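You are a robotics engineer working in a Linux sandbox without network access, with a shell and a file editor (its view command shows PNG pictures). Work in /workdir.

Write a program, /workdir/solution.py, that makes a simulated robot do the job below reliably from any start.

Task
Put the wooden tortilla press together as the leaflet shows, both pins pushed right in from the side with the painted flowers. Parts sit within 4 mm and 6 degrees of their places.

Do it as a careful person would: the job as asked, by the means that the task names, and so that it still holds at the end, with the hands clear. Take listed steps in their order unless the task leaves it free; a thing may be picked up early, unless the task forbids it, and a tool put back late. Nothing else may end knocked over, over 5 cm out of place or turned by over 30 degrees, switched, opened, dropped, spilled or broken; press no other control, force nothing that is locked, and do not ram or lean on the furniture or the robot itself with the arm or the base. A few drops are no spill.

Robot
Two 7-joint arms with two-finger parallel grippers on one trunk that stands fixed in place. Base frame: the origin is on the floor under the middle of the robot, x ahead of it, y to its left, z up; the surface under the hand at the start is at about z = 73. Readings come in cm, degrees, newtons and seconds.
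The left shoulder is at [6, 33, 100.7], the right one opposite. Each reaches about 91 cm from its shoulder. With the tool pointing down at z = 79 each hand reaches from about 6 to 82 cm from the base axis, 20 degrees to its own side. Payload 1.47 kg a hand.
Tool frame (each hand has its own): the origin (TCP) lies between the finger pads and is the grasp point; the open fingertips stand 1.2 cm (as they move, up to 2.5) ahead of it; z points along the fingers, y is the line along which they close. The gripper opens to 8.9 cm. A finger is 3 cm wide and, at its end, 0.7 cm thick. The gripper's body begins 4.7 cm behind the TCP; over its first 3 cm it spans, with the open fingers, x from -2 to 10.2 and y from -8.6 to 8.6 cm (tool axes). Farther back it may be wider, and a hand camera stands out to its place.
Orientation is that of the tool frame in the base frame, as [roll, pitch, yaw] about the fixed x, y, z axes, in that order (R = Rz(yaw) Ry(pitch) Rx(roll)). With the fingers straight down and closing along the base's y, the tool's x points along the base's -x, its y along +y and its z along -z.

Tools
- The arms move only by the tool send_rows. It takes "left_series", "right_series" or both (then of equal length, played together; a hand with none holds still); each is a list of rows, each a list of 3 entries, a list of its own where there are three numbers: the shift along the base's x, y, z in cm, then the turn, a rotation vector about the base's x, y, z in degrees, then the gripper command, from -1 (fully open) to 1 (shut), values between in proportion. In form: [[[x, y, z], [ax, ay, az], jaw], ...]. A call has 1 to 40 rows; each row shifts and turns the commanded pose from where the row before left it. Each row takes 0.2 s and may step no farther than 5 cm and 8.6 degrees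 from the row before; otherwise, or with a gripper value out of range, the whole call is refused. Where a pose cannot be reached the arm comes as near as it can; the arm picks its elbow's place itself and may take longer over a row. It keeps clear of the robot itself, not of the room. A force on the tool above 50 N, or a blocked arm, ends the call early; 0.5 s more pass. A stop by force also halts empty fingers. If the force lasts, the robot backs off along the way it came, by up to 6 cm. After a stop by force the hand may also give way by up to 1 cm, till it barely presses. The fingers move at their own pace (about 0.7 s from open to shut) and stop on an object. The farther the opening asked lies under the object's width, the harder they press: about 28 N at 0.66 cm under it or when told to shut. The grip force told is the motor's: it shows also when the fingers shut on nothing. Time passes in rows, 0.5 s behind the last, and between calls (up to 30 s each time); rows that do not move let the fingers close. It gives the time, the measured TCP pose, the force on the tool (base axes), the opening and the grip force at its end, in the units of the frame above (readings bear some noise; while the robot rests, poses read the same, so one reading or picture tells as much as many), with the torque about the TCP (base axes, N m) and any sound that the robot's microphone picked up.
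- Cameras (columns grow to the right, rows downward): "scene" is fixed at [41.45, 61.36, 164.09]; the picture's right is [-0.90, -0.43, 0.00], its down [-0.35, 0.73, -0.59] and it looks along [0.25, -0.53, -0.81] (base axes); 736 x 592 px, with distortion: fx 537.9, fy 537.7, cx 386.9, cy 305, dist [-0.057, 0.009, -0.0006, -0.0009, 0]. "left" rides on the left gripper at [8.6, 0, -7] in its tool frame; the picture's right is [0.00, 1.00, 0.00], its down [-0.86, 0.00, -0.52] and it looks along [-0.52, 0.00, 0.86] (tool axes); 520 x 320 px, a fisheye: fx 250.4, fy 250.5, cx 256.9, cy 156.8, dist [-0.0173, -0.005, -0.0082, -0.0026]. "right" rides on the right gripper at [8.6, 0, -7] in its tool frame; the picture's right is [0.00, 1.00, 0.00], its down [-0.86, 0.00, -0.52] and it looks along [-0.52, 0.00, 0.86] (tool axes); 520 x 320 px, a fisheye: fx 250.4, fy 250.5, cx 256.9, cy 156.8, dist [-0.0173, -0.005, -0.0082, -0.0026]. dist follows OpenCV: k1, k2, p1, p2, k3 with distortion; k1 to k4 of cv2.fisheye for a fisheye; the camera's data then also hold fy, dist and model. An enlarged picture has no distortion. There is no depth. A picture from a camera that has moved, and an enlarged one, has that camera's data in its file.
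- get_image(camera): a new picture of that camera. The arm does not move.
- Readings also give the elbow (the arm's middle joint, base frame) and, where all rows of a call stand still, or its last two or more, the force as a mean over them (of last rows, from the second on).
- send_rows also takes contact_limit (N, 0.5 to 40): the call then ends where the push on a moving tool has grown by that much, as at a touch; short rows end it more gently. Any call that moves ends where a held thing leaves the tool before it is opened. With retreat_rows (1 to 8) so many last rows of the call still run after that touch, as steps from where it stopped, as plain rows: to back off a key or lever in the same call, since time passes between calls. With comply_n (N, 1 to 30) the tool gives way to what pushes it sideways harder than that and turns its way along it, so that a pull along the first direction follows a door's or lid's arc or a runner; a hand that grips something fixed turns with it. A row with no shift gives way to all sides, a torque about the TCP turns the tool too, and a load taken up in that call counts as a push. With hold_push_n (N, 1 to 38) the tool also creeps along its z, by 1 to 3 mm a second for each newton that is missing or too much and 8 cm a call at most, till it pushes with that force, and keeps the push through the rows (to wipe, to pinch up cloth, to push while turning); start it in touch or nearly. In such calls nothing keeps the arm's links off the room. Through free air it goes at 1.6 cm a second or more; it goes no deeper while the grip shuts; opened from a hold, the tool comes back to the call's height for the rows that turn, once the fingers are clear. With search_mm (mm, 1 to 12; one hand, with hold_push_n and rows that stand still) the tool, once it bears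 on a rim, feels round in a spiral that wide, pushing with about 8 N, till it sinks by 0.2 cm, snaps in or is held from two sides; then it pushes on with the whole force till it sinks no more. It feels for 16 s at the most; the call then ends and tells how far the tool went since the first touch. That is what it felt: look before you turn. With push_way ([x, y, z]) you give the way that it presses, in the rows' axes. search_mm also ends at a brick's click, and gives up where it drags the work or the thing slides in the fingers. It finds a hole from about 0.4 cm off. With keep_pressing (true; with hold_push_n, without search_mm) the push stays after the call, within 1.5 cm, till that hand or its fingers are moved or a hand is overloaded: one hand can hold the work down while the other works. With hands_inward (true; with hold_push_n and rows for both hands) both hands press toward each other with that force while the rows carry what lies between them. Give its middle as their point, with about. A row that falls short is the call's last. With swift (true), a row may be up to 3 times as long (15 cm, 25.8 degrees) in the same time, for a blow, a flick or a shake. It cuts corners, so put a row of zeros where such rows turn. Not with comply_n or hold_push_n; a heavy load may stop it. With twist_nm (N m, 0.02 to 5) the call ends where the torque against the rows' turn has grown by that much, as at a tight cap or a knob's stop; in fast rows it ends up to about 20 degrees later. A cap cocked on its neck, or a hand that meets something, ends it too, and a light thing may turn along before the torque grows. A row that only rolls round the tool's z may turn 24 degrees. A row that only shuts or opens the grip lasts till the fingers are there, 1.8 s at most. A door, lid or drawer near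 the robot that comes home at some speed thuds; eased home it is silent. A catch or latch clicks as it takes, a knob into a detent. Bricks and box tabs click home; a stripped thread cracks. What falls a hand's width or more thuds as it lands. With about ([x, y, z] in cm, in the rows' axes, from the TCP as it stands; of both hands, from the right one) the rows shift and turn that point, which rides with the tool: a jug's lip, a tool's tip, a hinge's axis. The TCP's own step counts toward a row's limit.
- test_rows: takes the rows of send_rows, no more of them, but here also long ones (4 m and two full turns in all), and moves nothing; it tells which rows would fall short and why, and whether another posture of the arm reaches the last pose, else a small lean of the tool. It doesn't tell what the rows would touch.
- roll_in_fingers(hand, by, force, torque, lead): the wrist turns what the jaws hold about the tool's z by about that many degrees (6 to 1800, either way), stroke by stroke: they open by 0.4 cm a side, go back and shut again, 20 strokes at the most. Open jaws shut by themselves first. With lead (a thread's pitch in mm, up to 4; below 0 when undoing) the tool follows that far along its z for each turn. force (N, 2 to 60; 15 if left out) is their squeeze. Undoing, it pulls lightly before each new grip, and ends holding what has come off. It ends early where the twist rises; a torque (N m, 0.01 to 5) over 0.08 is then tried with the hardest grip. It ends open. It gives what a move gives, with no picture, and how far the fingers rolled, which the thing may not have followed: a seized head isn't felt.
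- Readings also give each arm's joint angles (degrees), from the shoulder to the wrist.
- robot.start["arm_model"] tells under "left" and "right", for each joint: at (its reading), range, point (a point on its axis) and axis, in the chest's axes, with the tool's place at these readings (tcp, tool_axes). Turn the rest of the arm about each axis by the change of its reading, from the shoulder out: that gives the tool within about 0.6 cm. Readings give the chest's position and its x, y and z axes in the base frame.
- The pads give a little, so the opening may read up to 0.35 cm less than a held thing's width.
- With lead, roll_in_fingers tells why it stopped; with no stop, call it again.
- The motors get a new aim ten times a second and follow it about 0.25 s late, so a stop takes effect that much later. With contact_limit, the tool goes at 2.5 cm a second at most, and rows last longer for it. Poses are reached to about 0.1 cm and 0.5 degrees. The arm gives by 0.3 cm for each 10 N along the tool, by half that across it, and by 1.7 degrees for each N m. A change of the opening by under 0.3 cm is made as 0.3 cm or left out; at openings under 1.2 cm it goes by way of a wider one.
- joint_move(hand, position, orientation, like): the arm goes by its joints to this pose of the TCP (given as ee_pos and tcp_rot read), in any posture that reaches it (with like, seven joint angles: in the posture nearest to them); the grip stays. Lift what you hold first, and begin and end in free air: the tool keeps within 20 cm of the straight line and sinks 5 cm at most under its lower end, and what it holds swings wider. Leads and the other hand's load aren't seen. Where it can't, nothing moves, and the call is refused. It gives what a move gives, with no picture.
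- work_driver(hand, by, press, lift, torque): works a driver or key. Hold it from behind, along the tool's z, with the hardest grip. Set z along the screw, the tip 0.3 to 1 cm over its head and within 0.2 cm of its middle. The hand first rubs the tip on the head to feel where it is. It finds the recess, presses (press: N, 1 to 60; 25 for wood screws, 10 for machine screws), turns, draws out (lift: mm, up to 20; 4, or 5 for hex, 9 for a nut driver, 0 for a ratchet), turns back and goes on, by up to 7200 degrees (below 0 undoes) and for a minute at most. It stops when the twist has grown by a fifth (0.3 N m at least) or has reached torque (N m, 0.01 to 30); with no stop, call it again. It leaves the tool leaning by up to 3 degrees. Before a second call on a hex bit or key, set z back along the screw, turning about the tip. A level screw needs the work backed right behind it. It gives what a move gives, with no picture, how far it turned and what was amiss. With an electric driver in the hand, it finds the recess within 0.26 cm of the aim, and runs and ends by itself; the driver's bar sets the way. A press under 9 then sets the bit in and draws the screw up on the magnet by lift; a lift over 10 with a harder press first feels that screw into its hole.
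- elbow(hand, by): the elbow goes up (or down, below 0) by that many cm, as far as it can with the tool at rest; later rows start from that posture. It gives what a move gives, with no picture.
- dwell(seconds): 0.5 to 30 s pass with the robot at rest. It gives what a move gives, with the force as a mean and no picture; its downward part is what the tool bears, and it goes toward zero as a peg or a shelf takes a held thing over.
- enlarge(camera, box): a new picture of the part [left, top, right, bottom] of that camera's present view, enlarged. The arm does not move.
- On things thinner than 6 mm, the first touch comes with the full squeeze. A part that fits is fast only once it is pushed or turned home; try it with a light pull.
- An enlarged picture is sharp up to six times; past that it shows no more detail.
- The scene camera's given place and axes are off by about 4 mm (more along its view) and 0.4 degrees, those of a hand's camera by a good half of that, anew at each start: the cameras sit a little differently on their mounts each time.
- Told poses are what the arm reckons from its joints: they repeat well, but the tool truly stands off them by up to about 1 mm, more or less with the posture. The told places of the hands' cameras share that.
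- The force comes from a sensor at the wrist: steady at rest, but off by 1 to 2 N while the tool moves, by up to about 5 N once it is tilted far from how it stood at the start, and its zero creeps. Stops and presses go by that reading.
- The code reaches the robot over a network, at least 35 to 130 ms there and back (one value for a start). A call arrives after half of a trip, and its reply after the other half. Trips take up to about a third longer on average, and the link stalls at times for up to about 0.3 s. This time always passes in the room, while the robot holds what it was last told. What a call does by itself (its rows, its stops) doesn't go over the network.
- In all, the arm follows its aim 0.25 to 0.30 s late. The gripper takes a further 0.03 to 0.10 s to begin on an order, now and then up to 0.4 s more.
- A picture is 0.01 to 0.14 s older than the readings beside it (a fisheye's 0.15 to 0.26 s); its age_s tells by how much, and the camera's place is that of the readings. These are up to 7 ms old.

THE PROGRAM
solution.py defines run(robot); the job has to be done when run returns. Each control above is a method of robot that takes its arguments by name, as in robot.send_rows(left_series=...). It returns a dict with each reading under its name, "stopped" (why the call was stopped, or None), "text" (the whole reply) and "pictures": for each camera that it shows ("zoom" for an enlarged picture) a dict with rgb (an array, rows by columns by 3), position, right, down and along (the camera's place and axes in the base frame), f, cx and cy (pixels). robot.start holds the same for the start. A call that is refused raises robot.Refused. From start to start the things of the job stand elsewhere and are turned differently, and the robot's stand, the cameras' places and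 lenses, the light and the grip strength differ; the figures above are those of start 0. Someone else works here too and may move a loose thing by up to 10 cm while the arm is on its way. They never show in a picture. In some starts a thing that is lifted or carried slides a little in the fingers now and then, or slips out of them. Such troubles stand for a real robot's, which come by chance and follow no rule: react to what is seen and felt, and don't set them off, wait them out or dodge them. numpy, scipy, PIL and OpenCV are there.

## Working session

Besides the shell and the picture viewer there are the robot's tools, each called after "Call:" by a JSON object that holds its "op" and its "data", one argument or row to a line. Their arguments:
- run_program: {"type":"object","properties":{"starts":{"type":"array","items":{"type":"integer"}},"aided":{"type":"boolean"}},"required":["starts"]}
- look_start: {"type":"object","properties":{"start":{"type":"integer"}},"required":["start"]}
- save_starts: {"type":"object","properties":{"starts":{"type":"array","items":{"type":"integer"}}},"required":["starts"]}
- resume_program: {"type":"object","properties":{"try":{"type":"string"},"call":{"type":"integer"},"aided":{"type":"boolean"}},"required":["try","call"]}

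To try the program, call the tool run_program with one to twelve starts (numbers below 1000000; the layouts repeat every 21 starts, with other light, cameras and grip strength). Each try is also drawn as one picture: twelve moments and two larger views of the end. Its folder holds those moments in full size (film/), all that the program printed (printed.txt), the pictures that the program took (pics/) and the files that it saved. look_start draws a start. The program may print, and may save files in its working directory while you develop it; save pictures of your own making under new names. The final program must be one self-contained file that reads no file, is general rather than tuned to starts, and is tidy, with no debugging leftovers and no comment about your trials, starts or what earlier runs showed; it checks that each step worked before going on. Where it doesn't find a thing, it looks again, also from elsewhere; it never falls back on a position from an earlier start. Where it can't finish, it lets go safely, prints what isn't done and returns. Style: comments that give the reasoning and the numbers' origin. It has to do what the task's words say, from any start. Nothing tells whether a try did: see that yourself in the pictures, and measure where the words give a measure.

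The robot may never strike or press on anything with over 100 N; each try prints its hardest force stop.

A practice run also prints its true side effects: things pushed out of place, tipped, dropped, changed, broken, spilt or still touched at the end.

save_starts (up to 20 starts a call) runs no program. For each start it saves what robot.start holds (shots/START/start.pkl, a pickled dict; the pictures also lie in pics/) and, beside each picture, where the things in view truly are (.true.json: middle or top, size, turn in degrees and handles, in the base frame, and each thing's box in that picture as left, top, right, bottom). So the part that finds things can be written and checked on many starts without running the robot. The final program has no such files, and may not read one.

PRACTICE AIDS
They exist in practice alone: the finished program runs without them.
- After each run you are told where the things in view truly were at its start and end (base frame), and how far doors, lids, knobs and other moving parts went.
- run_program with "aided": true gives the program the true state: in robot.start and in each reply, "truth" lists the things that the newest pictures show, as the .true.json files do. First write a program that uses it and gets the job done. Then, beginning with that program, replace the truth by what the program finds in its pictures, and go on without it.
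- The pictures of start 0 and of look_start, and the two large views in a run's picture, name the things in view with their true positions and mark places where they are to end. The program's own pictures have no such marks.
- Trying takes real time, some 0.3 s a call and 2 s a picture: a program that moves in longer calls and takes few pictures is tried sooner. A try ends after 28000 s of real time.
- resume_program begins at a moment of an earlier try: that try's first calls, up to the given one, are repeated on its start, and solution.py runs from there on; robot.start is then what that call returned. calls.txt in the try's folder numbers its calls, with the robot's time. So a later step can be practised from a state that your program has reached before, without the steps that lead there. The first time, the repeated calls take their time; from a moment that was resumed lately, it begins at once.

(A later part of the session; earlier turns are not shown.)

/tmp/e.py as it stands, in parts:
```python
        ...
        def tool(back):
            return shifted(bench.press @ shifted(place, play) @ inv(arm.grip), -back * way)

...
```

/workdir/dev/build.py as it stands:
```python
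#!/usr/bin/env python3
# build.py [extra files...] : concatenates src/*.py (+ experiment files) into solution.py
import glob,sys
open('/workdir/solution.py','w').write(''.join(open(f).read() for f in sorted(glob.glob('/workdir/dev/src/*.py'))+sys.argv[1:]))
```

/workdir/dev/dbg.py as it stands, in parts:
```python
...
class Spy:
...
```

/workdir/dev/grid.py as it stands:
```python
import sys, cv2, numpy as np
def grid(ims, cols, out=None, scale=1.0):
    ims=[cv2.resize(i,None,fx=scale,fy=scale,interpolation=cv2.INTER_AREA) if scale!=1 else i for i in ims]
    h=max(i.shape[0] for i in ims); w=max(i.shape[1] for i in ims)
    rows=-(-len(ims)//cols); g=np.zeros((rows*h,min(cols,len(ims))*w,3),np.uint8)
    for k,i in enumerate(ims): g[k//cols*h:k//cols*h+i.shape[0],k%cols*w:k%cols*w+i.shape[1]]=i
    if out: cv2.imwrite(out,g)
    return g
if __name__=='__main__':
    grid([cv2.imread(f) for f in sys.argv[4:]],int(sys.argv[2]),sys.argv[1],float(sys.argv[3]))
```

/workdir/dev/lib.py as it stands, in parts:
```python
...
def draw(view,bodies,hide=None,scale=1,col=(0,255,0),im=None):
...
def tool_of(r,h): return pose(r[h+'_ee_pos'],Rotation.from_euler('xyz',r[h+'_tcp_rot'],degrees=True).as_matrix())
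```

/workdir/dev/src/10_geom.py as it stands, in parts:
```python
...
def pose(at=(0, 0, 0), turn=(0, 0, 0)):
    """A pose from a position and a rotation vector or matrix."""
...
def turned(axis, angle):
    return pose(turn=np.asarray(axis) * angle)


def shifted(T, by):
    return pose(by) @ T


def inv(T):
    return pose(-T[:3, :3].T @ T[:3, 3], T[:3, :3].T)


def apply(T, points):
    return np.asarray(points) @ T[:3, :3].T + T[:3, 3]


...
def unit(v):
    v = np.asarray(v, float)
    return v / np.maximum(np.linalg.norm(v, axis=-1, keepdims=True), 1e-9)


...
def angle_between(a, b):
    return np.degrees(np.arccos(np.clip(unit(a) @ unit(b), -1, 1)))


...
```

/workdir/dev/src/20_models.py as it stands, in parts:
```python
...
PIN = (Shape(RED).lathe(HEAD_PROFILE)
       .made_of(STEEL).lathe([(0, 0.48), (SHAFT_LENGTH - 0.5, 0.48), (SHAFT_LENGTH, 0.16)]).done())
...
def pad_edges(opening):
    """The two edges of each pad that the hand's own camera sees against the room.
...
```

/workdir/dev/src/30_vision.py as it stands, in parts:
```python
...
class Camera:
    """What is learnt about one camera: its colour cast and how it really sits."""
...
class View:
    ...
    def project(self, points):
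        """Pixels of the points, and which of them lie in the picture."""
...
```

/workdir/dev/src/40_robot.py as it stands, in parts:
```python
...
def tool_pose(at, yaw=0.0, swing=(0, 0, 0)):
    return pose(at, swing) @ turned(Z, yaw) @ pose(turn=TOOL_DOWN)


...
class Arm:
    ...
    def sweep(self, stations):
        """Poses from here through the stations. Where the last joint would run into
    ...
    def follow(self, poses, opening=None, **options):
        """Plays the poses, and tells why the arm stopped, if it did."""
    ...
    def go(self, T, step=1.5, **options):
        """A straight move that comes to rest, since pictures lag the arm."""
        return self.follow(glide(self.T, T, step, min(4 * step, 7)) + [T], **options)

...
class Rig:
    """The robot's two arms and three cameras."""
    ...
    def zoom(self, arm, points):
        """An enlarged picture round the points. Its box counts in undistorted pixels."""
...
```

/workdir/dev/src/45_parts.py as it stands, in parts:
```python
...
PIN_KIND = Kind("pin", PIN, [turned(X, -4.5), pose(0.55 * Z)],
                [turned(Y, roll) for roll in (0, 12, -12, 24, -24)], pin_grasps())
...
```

View /tmp/a.png

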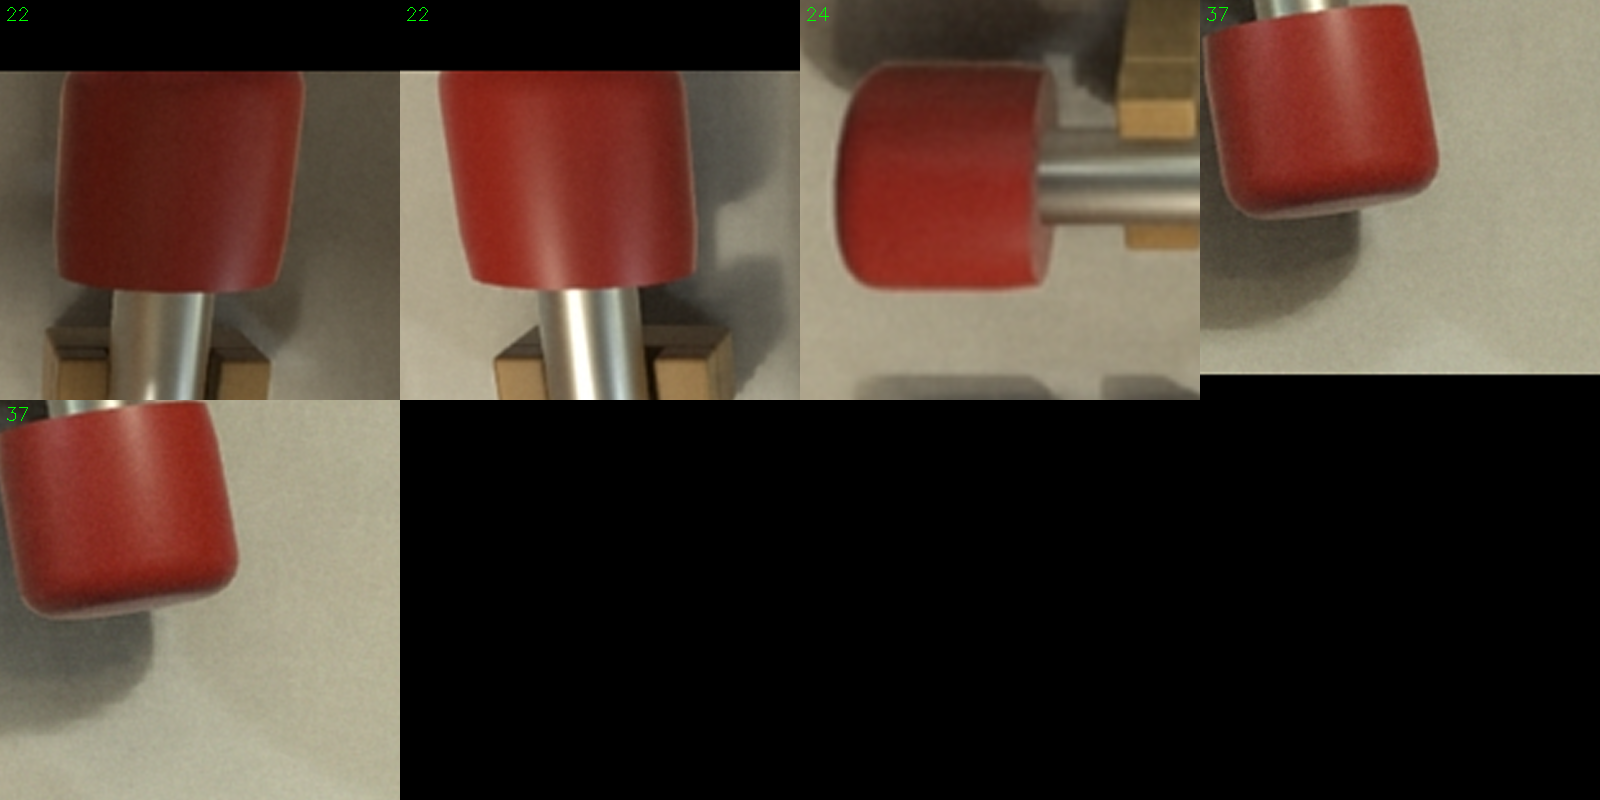

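```bash
cd /workdir; export OMP_NUM_THREADS=1 OPENBLAS_NUM_THREADS=1; cat > /tmp/p.py <<'E'
exec(open('/workdir/dev/lib.py').read())
from scipy.optimize import least_squares
log=pickle.load(open('/workdir/runs/004_start19/meas19.pkl','rb'))
obs=[]
def pic(run,n):
    j=json.load(open(f'/workdir/runs/{run}/pics/{n}.json')); j['rgb']=cv2.imread(f'/workdir/runs/{run}/pics/{n}.png')[:,:,::-1].copy(); return j
cands=[(log[k][1]['pictures']['zoom'],c) for k,c in ((22,-20.3),(22,-27.3),(24,-20.3),(37,-20.3),(37,-27.3))]
cands=[(p,pose((51.2,c,75.6),Z*-90)) for p,c in cands]
for p,T in cands:
    v=View(p,Camera(True),[]); rgb=cv2.resize(p['rgb'].astype(np.float32),None,fx=4,fy=4,interpolation=cv2.INTER_CUBIC)
    red=(rgb[...,0]-rgb[...,1])/(rgb[...,0]+rgb[...,1]+5)
    u=v.project(apply(T,[(0,-1,0)]))[0][0]
    m=(red>0.27).astype(np.uint8); n,l=cv2.connectedComponents(m); m=(l==l[int(u[1]*4),int(u[0]*4)])
    pts=(np.argwhere(m)[:,::-1]+.5)/4-.5; pts=pts[ConvexHull(pts).vertices]
    a=np.radians(np.arange(0,360,7.5)); D=np.c_[np.cos(a),np.sin(a)]
    k=(pts@D.T).argmax(0); ok=(pts[k]>1).all(1)&(pts[k]<v.size-2).all(1)
    obs.append((v,T,D[ok],(pts@D.T).max(0)[ok]))
ang=np.arange(64)*np.pi/32; sp=np.c_[np.cos(ang),0*ang,np.sin(ang)]
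def prof(x): L=x[0]; return [(-L,x[1]),(-L+.1,x[2]),(-L+.25,x[3]),(-L+.5,x[4]),(-1,x[5]),(-.4,x[6]),(0,x[7])]
def res(x):
    P=np.vstack([y*Y+r*sp for y,r in prof(x)]); out=[]
    for i,(v,T,D,h) in enumerate(obs):
        d=x[8+2*i:10+2*i]; s=v.f[0]/np.linalg.norm(v.T[:3,3]-T[:3,3])
        r=((v.project(apply(T,P))[0]+d*s)@D.T).max(0)-h; out.append(r/s)
    return np.concatenate(out+[x[8:]*.01,(x[:8]-x0[:8])*.02])
x0=np.r_[2,.8,1,1.1,1.15,1.15,1.15,1.05,np.zeros(2*len(obs))]
r=least_squares(res,x0,loss='soft_l1',f_scale=.02); np.set_printoptions(precision=3); print(np.array(prof(r.x)),r.x[8:],np.std(r.fun))
E
python3 /tmp/p.py; cat runs/014_start5/pics/149_zoom.json
```

```text
[[-1.88   0.754]
 [-1.78   0.961]
 [-1.63   1.105]
 [-1.38   1.111]
 [-1.     1.111]
 [-0.4    1.108]
 [ 0.     1.056]] [-0.254 -0.383 -0.318 -0.413 -0.683 -0.243  0.     0.     0.     0.   ] 0.020036058522728013
{"position": [24.84, -57.1, 103.77], "right": [-0.822, 0.5695, -0.0], "down": [0.2219, 0.3202, 0.921], "along": [0.5245, 0.757, -0.3896], "f": 901.0, "cx": 261.6, "cy": 251.5, "age_s": 0.221}
```

```bash
cd /workdir; export OMP_NUM_THREADS=1 OPENBLAS_NUM_THREADS=1; grep picked runs/014_start*/log.txt; cat > /tmp/p.py <<'E'
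exec(open('/workdir/dev/lib.py').read())
def pic(run,n):
    j=json.load(open(f'/workdir/runs/{run}/pics/{n}.json')); j['rgb']=cv2.imread(f'/workdir/runs/{run}/pics/{n}.png')[:,:,::-1].copy(); return j
start=pickle.load(open('/workdir/shots/5/start.pkl','rb'))
lens=inv(tool_of(start,'left'))@View(start['pictures']['left'],Camera(True),[]).told
print(lens)
ims=[]
for n in ('151_zoom','155_zoom'):
    p=pic('014_start5',n); v=View(p,Camera(True),[]); tool=v.told@inv(lens); print(p['f'],tool)
    g=[g for g in PIN_KIND.grasps if abs(angle_between(g.T[:3,2],-Z)-15)<1 and g.T[1,2]>0 and g.T[1,0]<0][0]
    T=tool@inv(g.T); print(apply(inv(v.told),apply(T,[(0,-1,0)])))
    im=draw(v,[(PIN,T),(pad_edges(2.24),tool)],[],2); ims.append(im)
cv2.imwrite('/tmp/a.png',np.hstack(ims)[:800])
E
python3 /tmp/p.py
```

```text
runs/014_start3/log.txt:  picked slip [ 0.13  0.09 -0.09  0.73 -0.02 -0.07]
runs/014_start3/log.txt:  picked slip [ 0.06  0.05 -0.15  0.43  0.37  0.05]
runs/014_start3/log.txt:  picked slip [ 0.01 -0.01  0.06  0.29  0.24  0.05]
runs/014_start3/log.txt:  picked slip [ 0.26 -0.04 -0.21  0.09 -2.17  0.11]
runs/014_start5/log.txt:  picked slip [ 0.    0.03 -0.05  0.3  -0.19 -0.07]
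runs/014_start5/log.txt:  picked slip [ 0.08  0.04 -0.12  0.58 -0.69 -0.12]
runs/014_start5/log.txt:  picked slip [ 0.27  0.    0.01  0.45 -0.07 -0.01]
runs/014_start5/log.txt:  picked slip [ 0.31 -0.03 -0.43 -0.12 -0.84 -0.58]
[[-0.   -0.86 -0.52  8.72]
 [ 1.   -0.   -0.    0.01]
 [-0.   -0.52  0.86 -6.95]
 [ 0.    0.    0.    1.  ]]
910.5 [[-0.97  0.02  0.24 50.1 ]
 [ 0.01  1.   -0.   10.96]
 [-0.24 -0.   -0.97 84.99]
 [ 0.    0.    0.    1.  ]]
[[-0.    3.87 12.61]]
808.3 [[-0.97  0.01  0.26 51.89]
 [ 0.01  1.   -0.01 11.09]
 [-0.26 -0.   -0.97 81.99]
 [ 0.    0.    0.    1.  ]]
[[-0.    3.87 12.61]]
```

View /tmp/a.png

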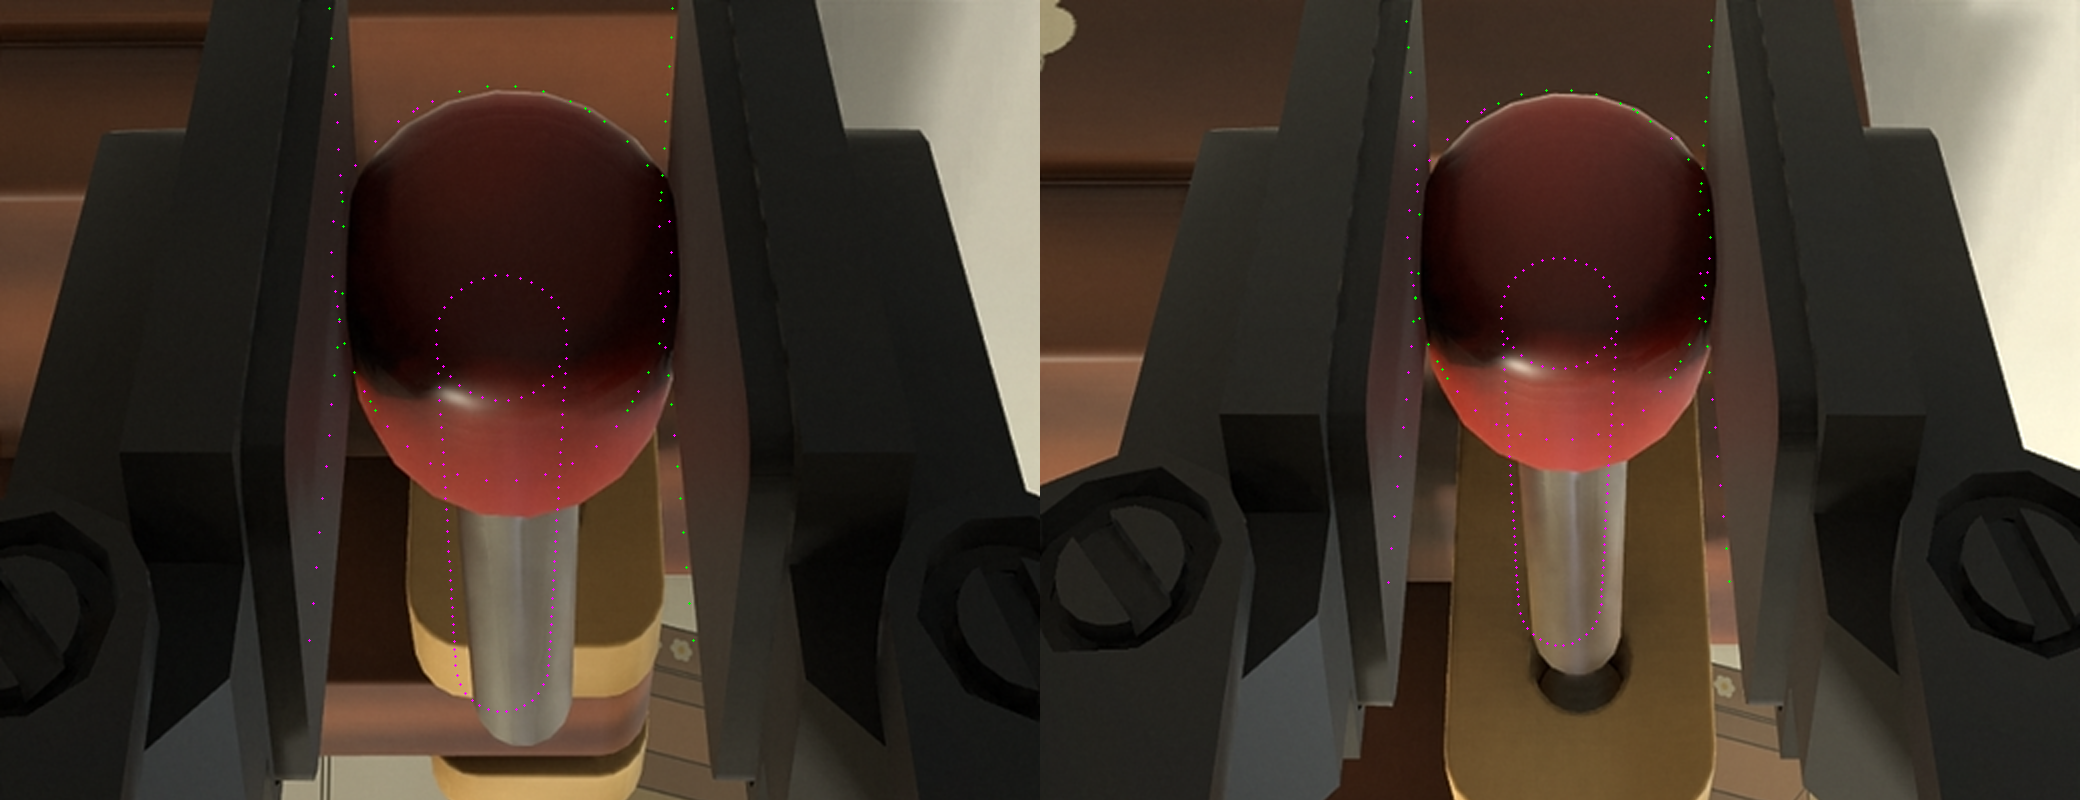

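```bash
cd /workdir; grep -n "" runs/014_start5/calls.txt | sed -n 120,132p | cut -c1-150; cat > /tmp/x_pin.py <<'E'
def run(robot):
    robot=Spy(robot)
    robot.start=dict(robot.start); 
    r=robot.dwell(seconds=0.5)
    robot.start.update(r); robot.start['pictures']={n:robot.get_image(camera=n)['pictures'][n] for n in ('left','right','scene')}
    if 'arm_model' not in robot.start: log('no model',list(robot.start))
    rig=Rig(robot); L,R=rig.left,rig.right; out=[]
    L.jaw=1.0
    L.go(shifted(L.T,(-4,0,14)),3)
    head=apply(L.T,(-0.8,0,1.4))
    def aim(dirn,dist,yaw):
        # camera axis horizontal-ish towards the head
        T=tool_pose((0,0,0),yaw,apply(turned(Z,yaw),-dirn*Y)); C=T@rig.lens['right']
        ray=apply(pose(turn=C[:3,:3]),unit((0,-0.25,1)))
        return shifted(T,head+[2,0,0]-dist*ray-C[:3,3])
    for lean,dist,yaw in ((45,24,90),(45,24,60),(20,24,75)):
        T=aim(lean,dist,yaw); up=shifted(T,(0,-8,6))
        for poses in (R.sweep([R.T,up]),):
            log(R.follow(poses+[poses[-1]]))
        R.go(T,2)
        v=rig.zoom(R,head+np.array([(x,0,z) for x in(-2,9) for z in (-2,2)])); w=rig.zoom(L,head+np.array([(x,y,z) for x in(-2,9) for z in (-2,2) for y in (-2,2)]))
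        v2=rig.zoom(R,head+np.array([(x,0,z) for x in(-2,2) for z in (-2,2)]))
        out.append((v.picture,v2.picture,w.picture,L.T,R.T))
        R.go(up,3)
    pickle.dump(out,open('pin.pkl','wb'))
E
python3 dev/build.py dev/dbg.py /tmp/x_pin.py
```

```text
120:120 205.4 s get_image
121:121 206.7 s send_rows
122:122 210.0 s send_rows
123:123 211.0 s send_rows
124:124 212.5 s send_rows
125:125 212.6 s get_image
126:126 212.8 s test_rows
127:127 216.2 s send_rows
128:128 216.3 s enlarge
129:129 216.5 s get_image
130:130 216.6 s enlarge
131:131 219.8 s send_rows
132:132 219.9 s enlarge
```

```bash
cd /workdir; python3 - <<'E'
import pickle
s=pickle.load(open('/workdir/shots/5/start.pkl','rb'))
t=open('/tmp/x_pin.py').read().replace("    if 'arm_model' not in robot.start: log('no model',list(robot.start))","    robot.start.setdefault('arm_model',%r)"%(s['arm_model'],))
open('/tmp/x_pin.py','w').write(t)
E
python3 dev/build.py dev/dbg.py /tmp/x_pin.py; grep -c array /tmp/x_pin.py; grep -o "array(\[[^]]*\]" /tmp/x_pin.py | head -3
```

```text
2
array([(x,0,z) for x in(-2,9) for z in (-2,2)]
array([(x,y,z) for x in(-2,9) for z in (-2,2) for y in (-2,2)]
array([(x,0,z) for x in(-2,2) for z in (-2,2)]
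```

Call:
{"op": "resume_program", "data": {
  "try": "014_start5",
  "call": 127
}}

```text
start 5: the program ran to its end; ended at 240 s after 23 calls; force stops 0; side effects: wood press pin1 is still touched; picture: runs/015_start5/film.png
truly, at the start (base frame, cm): short post middle [67.7, -20.2, 77.6], turned -90.0 degrees; short post middle [70.1, -32.4, 77.6], turned -89.0 degrees; tall post middle [76.6, -32.6, 79.0], turned -130.0 degrees; tall post middle [77.8, -13.7, 79.0], turned -128.0 degrees; wooden press plate middle [65.9, 26.3, 76.3], turned 0.0 degrees; wooden press lever middle [42.8, 4.1, 75.0], turned 128.0 degrees; press pin middle [54.1, -20.3, 75.6], turned -90.0 degrees; press pin middle [54.1, -27.3, 75.6], turned -90.0 degrees; wooden press base middle [65.7, -0.2, 75.6], turned -90.0 degrees; press board middle [63.7, -0.2, 74.3], turned -90.0 degrees
truly, at the end (base frame, cm): short post middle [68.2, 11.1, 78.5], turned 89.0 degrees; short post middle [63.2, 11.1, 78.5], turned 90.0 degrees; tall post middle [76.6, -32.6, 79.0], turned -130.0 degrees; tall post middle [77.8, -13.7, 79.0], turned -128.0 degrees; wooden press plate middle [65.6, 2.1, 79.7], turned -90.0 degrees; wooden press lever middle [42.8, 4.1, 75.0], turned 128.0 degrees; press pin middle [51.6, 10.9, 97.4], turned -90.0 degrees; press pin middle [54.1, -27.3, 75.6], turned -90.0 degrees; wooden press base middle [65.7, -0.2, 75.6], turned -90.0 degrees; press board middle [63.7, -0.2, 74.3], turned -90.0 degrees
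truly, parts that move: pink gift box right inner wall turns from 90 (shut) to 0 (open) degrees: 0 at the start, 0 to 0 on the way, 0 at the end
```

```bash
cd /workdir; cut -c1-200 runs/015_start5/log.txt | tail -22; python3 - <<'E'
import pickle,cv2,numpy as np
o=pickle.load(open('/workdir/runs/015_start5/pin.pkl','rb'))
cv2.imwrite('/tmp/a.png',np.vstack([np.hstack([cv2.resize(x[k]['rgb'][:,:,::-1],(520,520)) for x in o]) for k in (0,1)]))
E
```

```text
   #1 t217 dwell r n0 {'seconds': 0.5} at [ 31.04 -48.05 103.06] F [-0.2 -0.1  0.1] M [ 0.    0.   -0.03] w 3.17 J [-54 -31  -3 139  32  87  62]  
   #5 t220 send_rows l n6 {} at [46.1  11.   98.93] F [-0.2  0.1 -0.8] M [-0.02 -0.02 -0.01] w 2.24 J [  19  -12   12  130   -6   50 -147]  
   #6 t224 send_rows r n16 {} at [ 49.07  -7.3  116.08] F [-0.3 -0.4  0.1] M [ 0.04 -0.03 -0.05] w 8.88 J [-28 -10  36 105  51  79  90]  
None
   #7 t226 send_rows r n7 {} at [ 49.16   0.82 109.96] F [-0.3 -0.3  0.1] M [ 0.02 -0.02 -0.05] w 8.88 J [-22  -3  45 110  50  62  92]  
   #11 t228 send_rows r n5 {} at [ 49.18  -7.41 116.09] F [-0.3 -0.1  0. ] M [ 0.02 -0.02 -0.05] w 8.88 J [-26  -9  35 105  51  79  90]  
   #12 t231 send_rows r n10 {} at [ 44.07  -5.88 115.98] F [ 0.1 -0.3  0. ] M [0.02 0.02 0.  ] w 8.88 J [-28 -40  37 126  64  67 112]  
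None
   #13 t232 send_rows r n6 {} at [ 43.97   2.13 110.07] F [-0.2 -0.4  0. ] M [0.02 0.   0.  ] w 8.88 J [-29 -37  53 128  71  53 113]  
   #17 t234 send_rows r n5 {} at [ 44.1   -5.86 116.02] F [-0.2  0.  -0.1] M [ 0.   -0.01 -0.04] w 8.88 J [-28 -40  37 126  64  66 111]  
   #18 t237 send_rows r n8 {} at [ 48.11  -1.01 119.22] F [-0.3  0.   0.1] M [ 0.01 -0.03 -0.03] w 8.88 J [-46   4  81  85   9  80 139]  
None
   #19 t238 send_rows r n7 {} at [ 48.21   5.04 114.77] F [-0.9 -4.2  3.2] M [0.13 0.15 0.17] w 8.93 J [-26  15  74  86  -5  72 151]  right hand out of reach, approached as far as the arm can: row 5 (
   #23 t240 send_rows r n4 {} at [ 48.04  -0.91 119.06] F [-0.1 -0.1  0. ] M [ 0.01  0.   -0.02] w 8.88 J [-48   4  83  85   9  79 139]  
```

View /tmp/a.png

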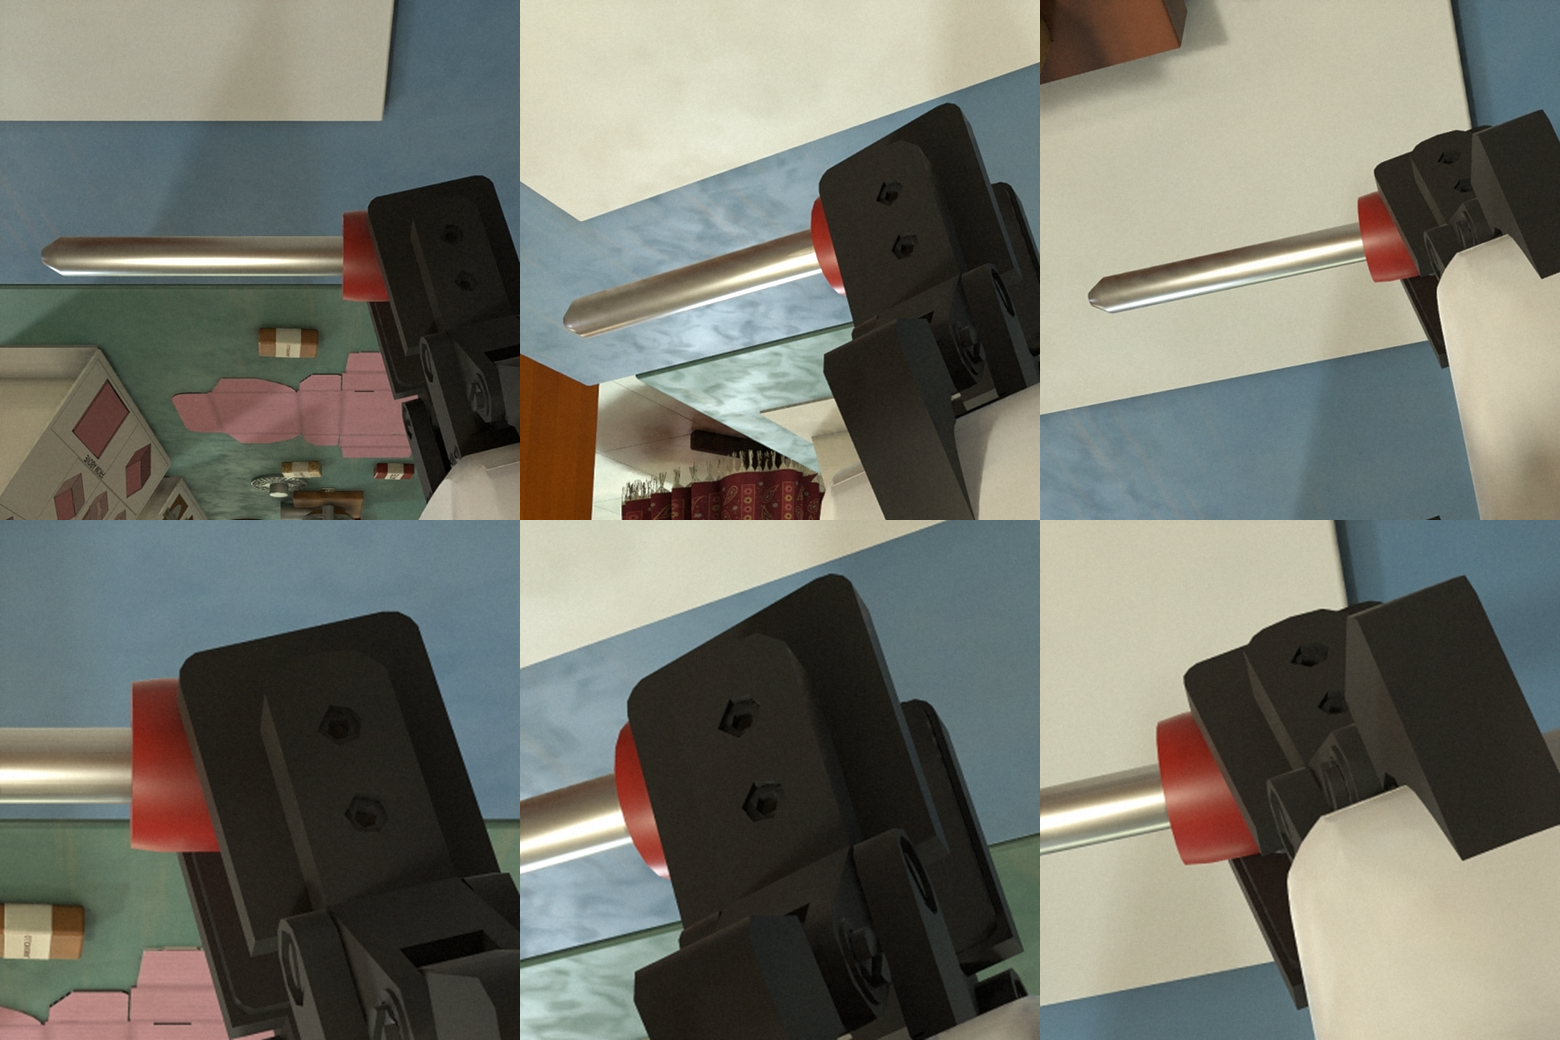

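```bash
cd /workdir; export OMP_NUM_THREADS=1 OPENBLAS_NUM_THREADS=1; cat > /tmp/p.py <<'E'
exec(open('/workdir/dev/lib.py').read())
o=pickle.load(open('/workdir/runs/015_start5/pin.pkl','rb'))
np.set_printoptions(precision=3)
def onplane(v,u):
    ray=v.T[:3,:3]@np.r_[(np.array(u)-[v.picture['cx'],v.picture['cy']])/v.f,1]; eye=v.T[:3,3]
    n=unit((np.array([0,10.9,97.4])-eye)*[0,1,1]); t=((np.array([0,10.9,97.4])-eye)@n)/(ray@n); P=eye+t*ray-[0,10.9,97.4]
    return np.array([P[0],P@np.cross(X,n)])
for k,pts in ((0,[(41,256),(62,237),(62,276),(200,237),(200,275.5),(343,214),(343,299)]),(1,[(133,163),(132,329),(175,159),(178,332),(60,208),(60,282)])):
    v=View(o[0][k],Camera(True),[]); print(v.size,v.f,v.T[:3,3])
    for u in pts: print(u,onplane(v,u))
a=cv2.resize(o[0][0]['rgb'][200:320,20:140,::-1],None,fx=6,fy=6,interpolation=cv2.INTER_CUBIC)
b=cv2.resize(o[0][1]['rgb'][130:370,30:270,::-1],None,fx=3,fy=3,interpolation=cv2.INTER_CUBIC)
cv2.imwrite('/tmp/a.png',np.hstack([a,b]))
E
python3 /tmp/p.py
```

```text
[520 520] [866.5 866.5] [ 49.25 -10.21 108.88]
(41, 256) [56.993 -0.321]
(62, 237) [56.392 -0.807]
(62, 276) [56.473  0.198]
(200, 237) [52.722 -0.798]
(200, 275.5) [52.762  0.194]
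(343, 214) [48.921 -1.372]
(343, 299) [48.917  0.818]
[520 520] [1653.1 1653.1] [ 49.26 -10.23 108.88]
(133, 163) [48.91  -1.418]
(132, 329) [48.921  0.825]
(175, 159) [48.329 -1.47 ]
(178, 332) [48.267  0.868]
(60, 208) [49.927 -0.824]
(60, 282) [49.936  0.176]
```

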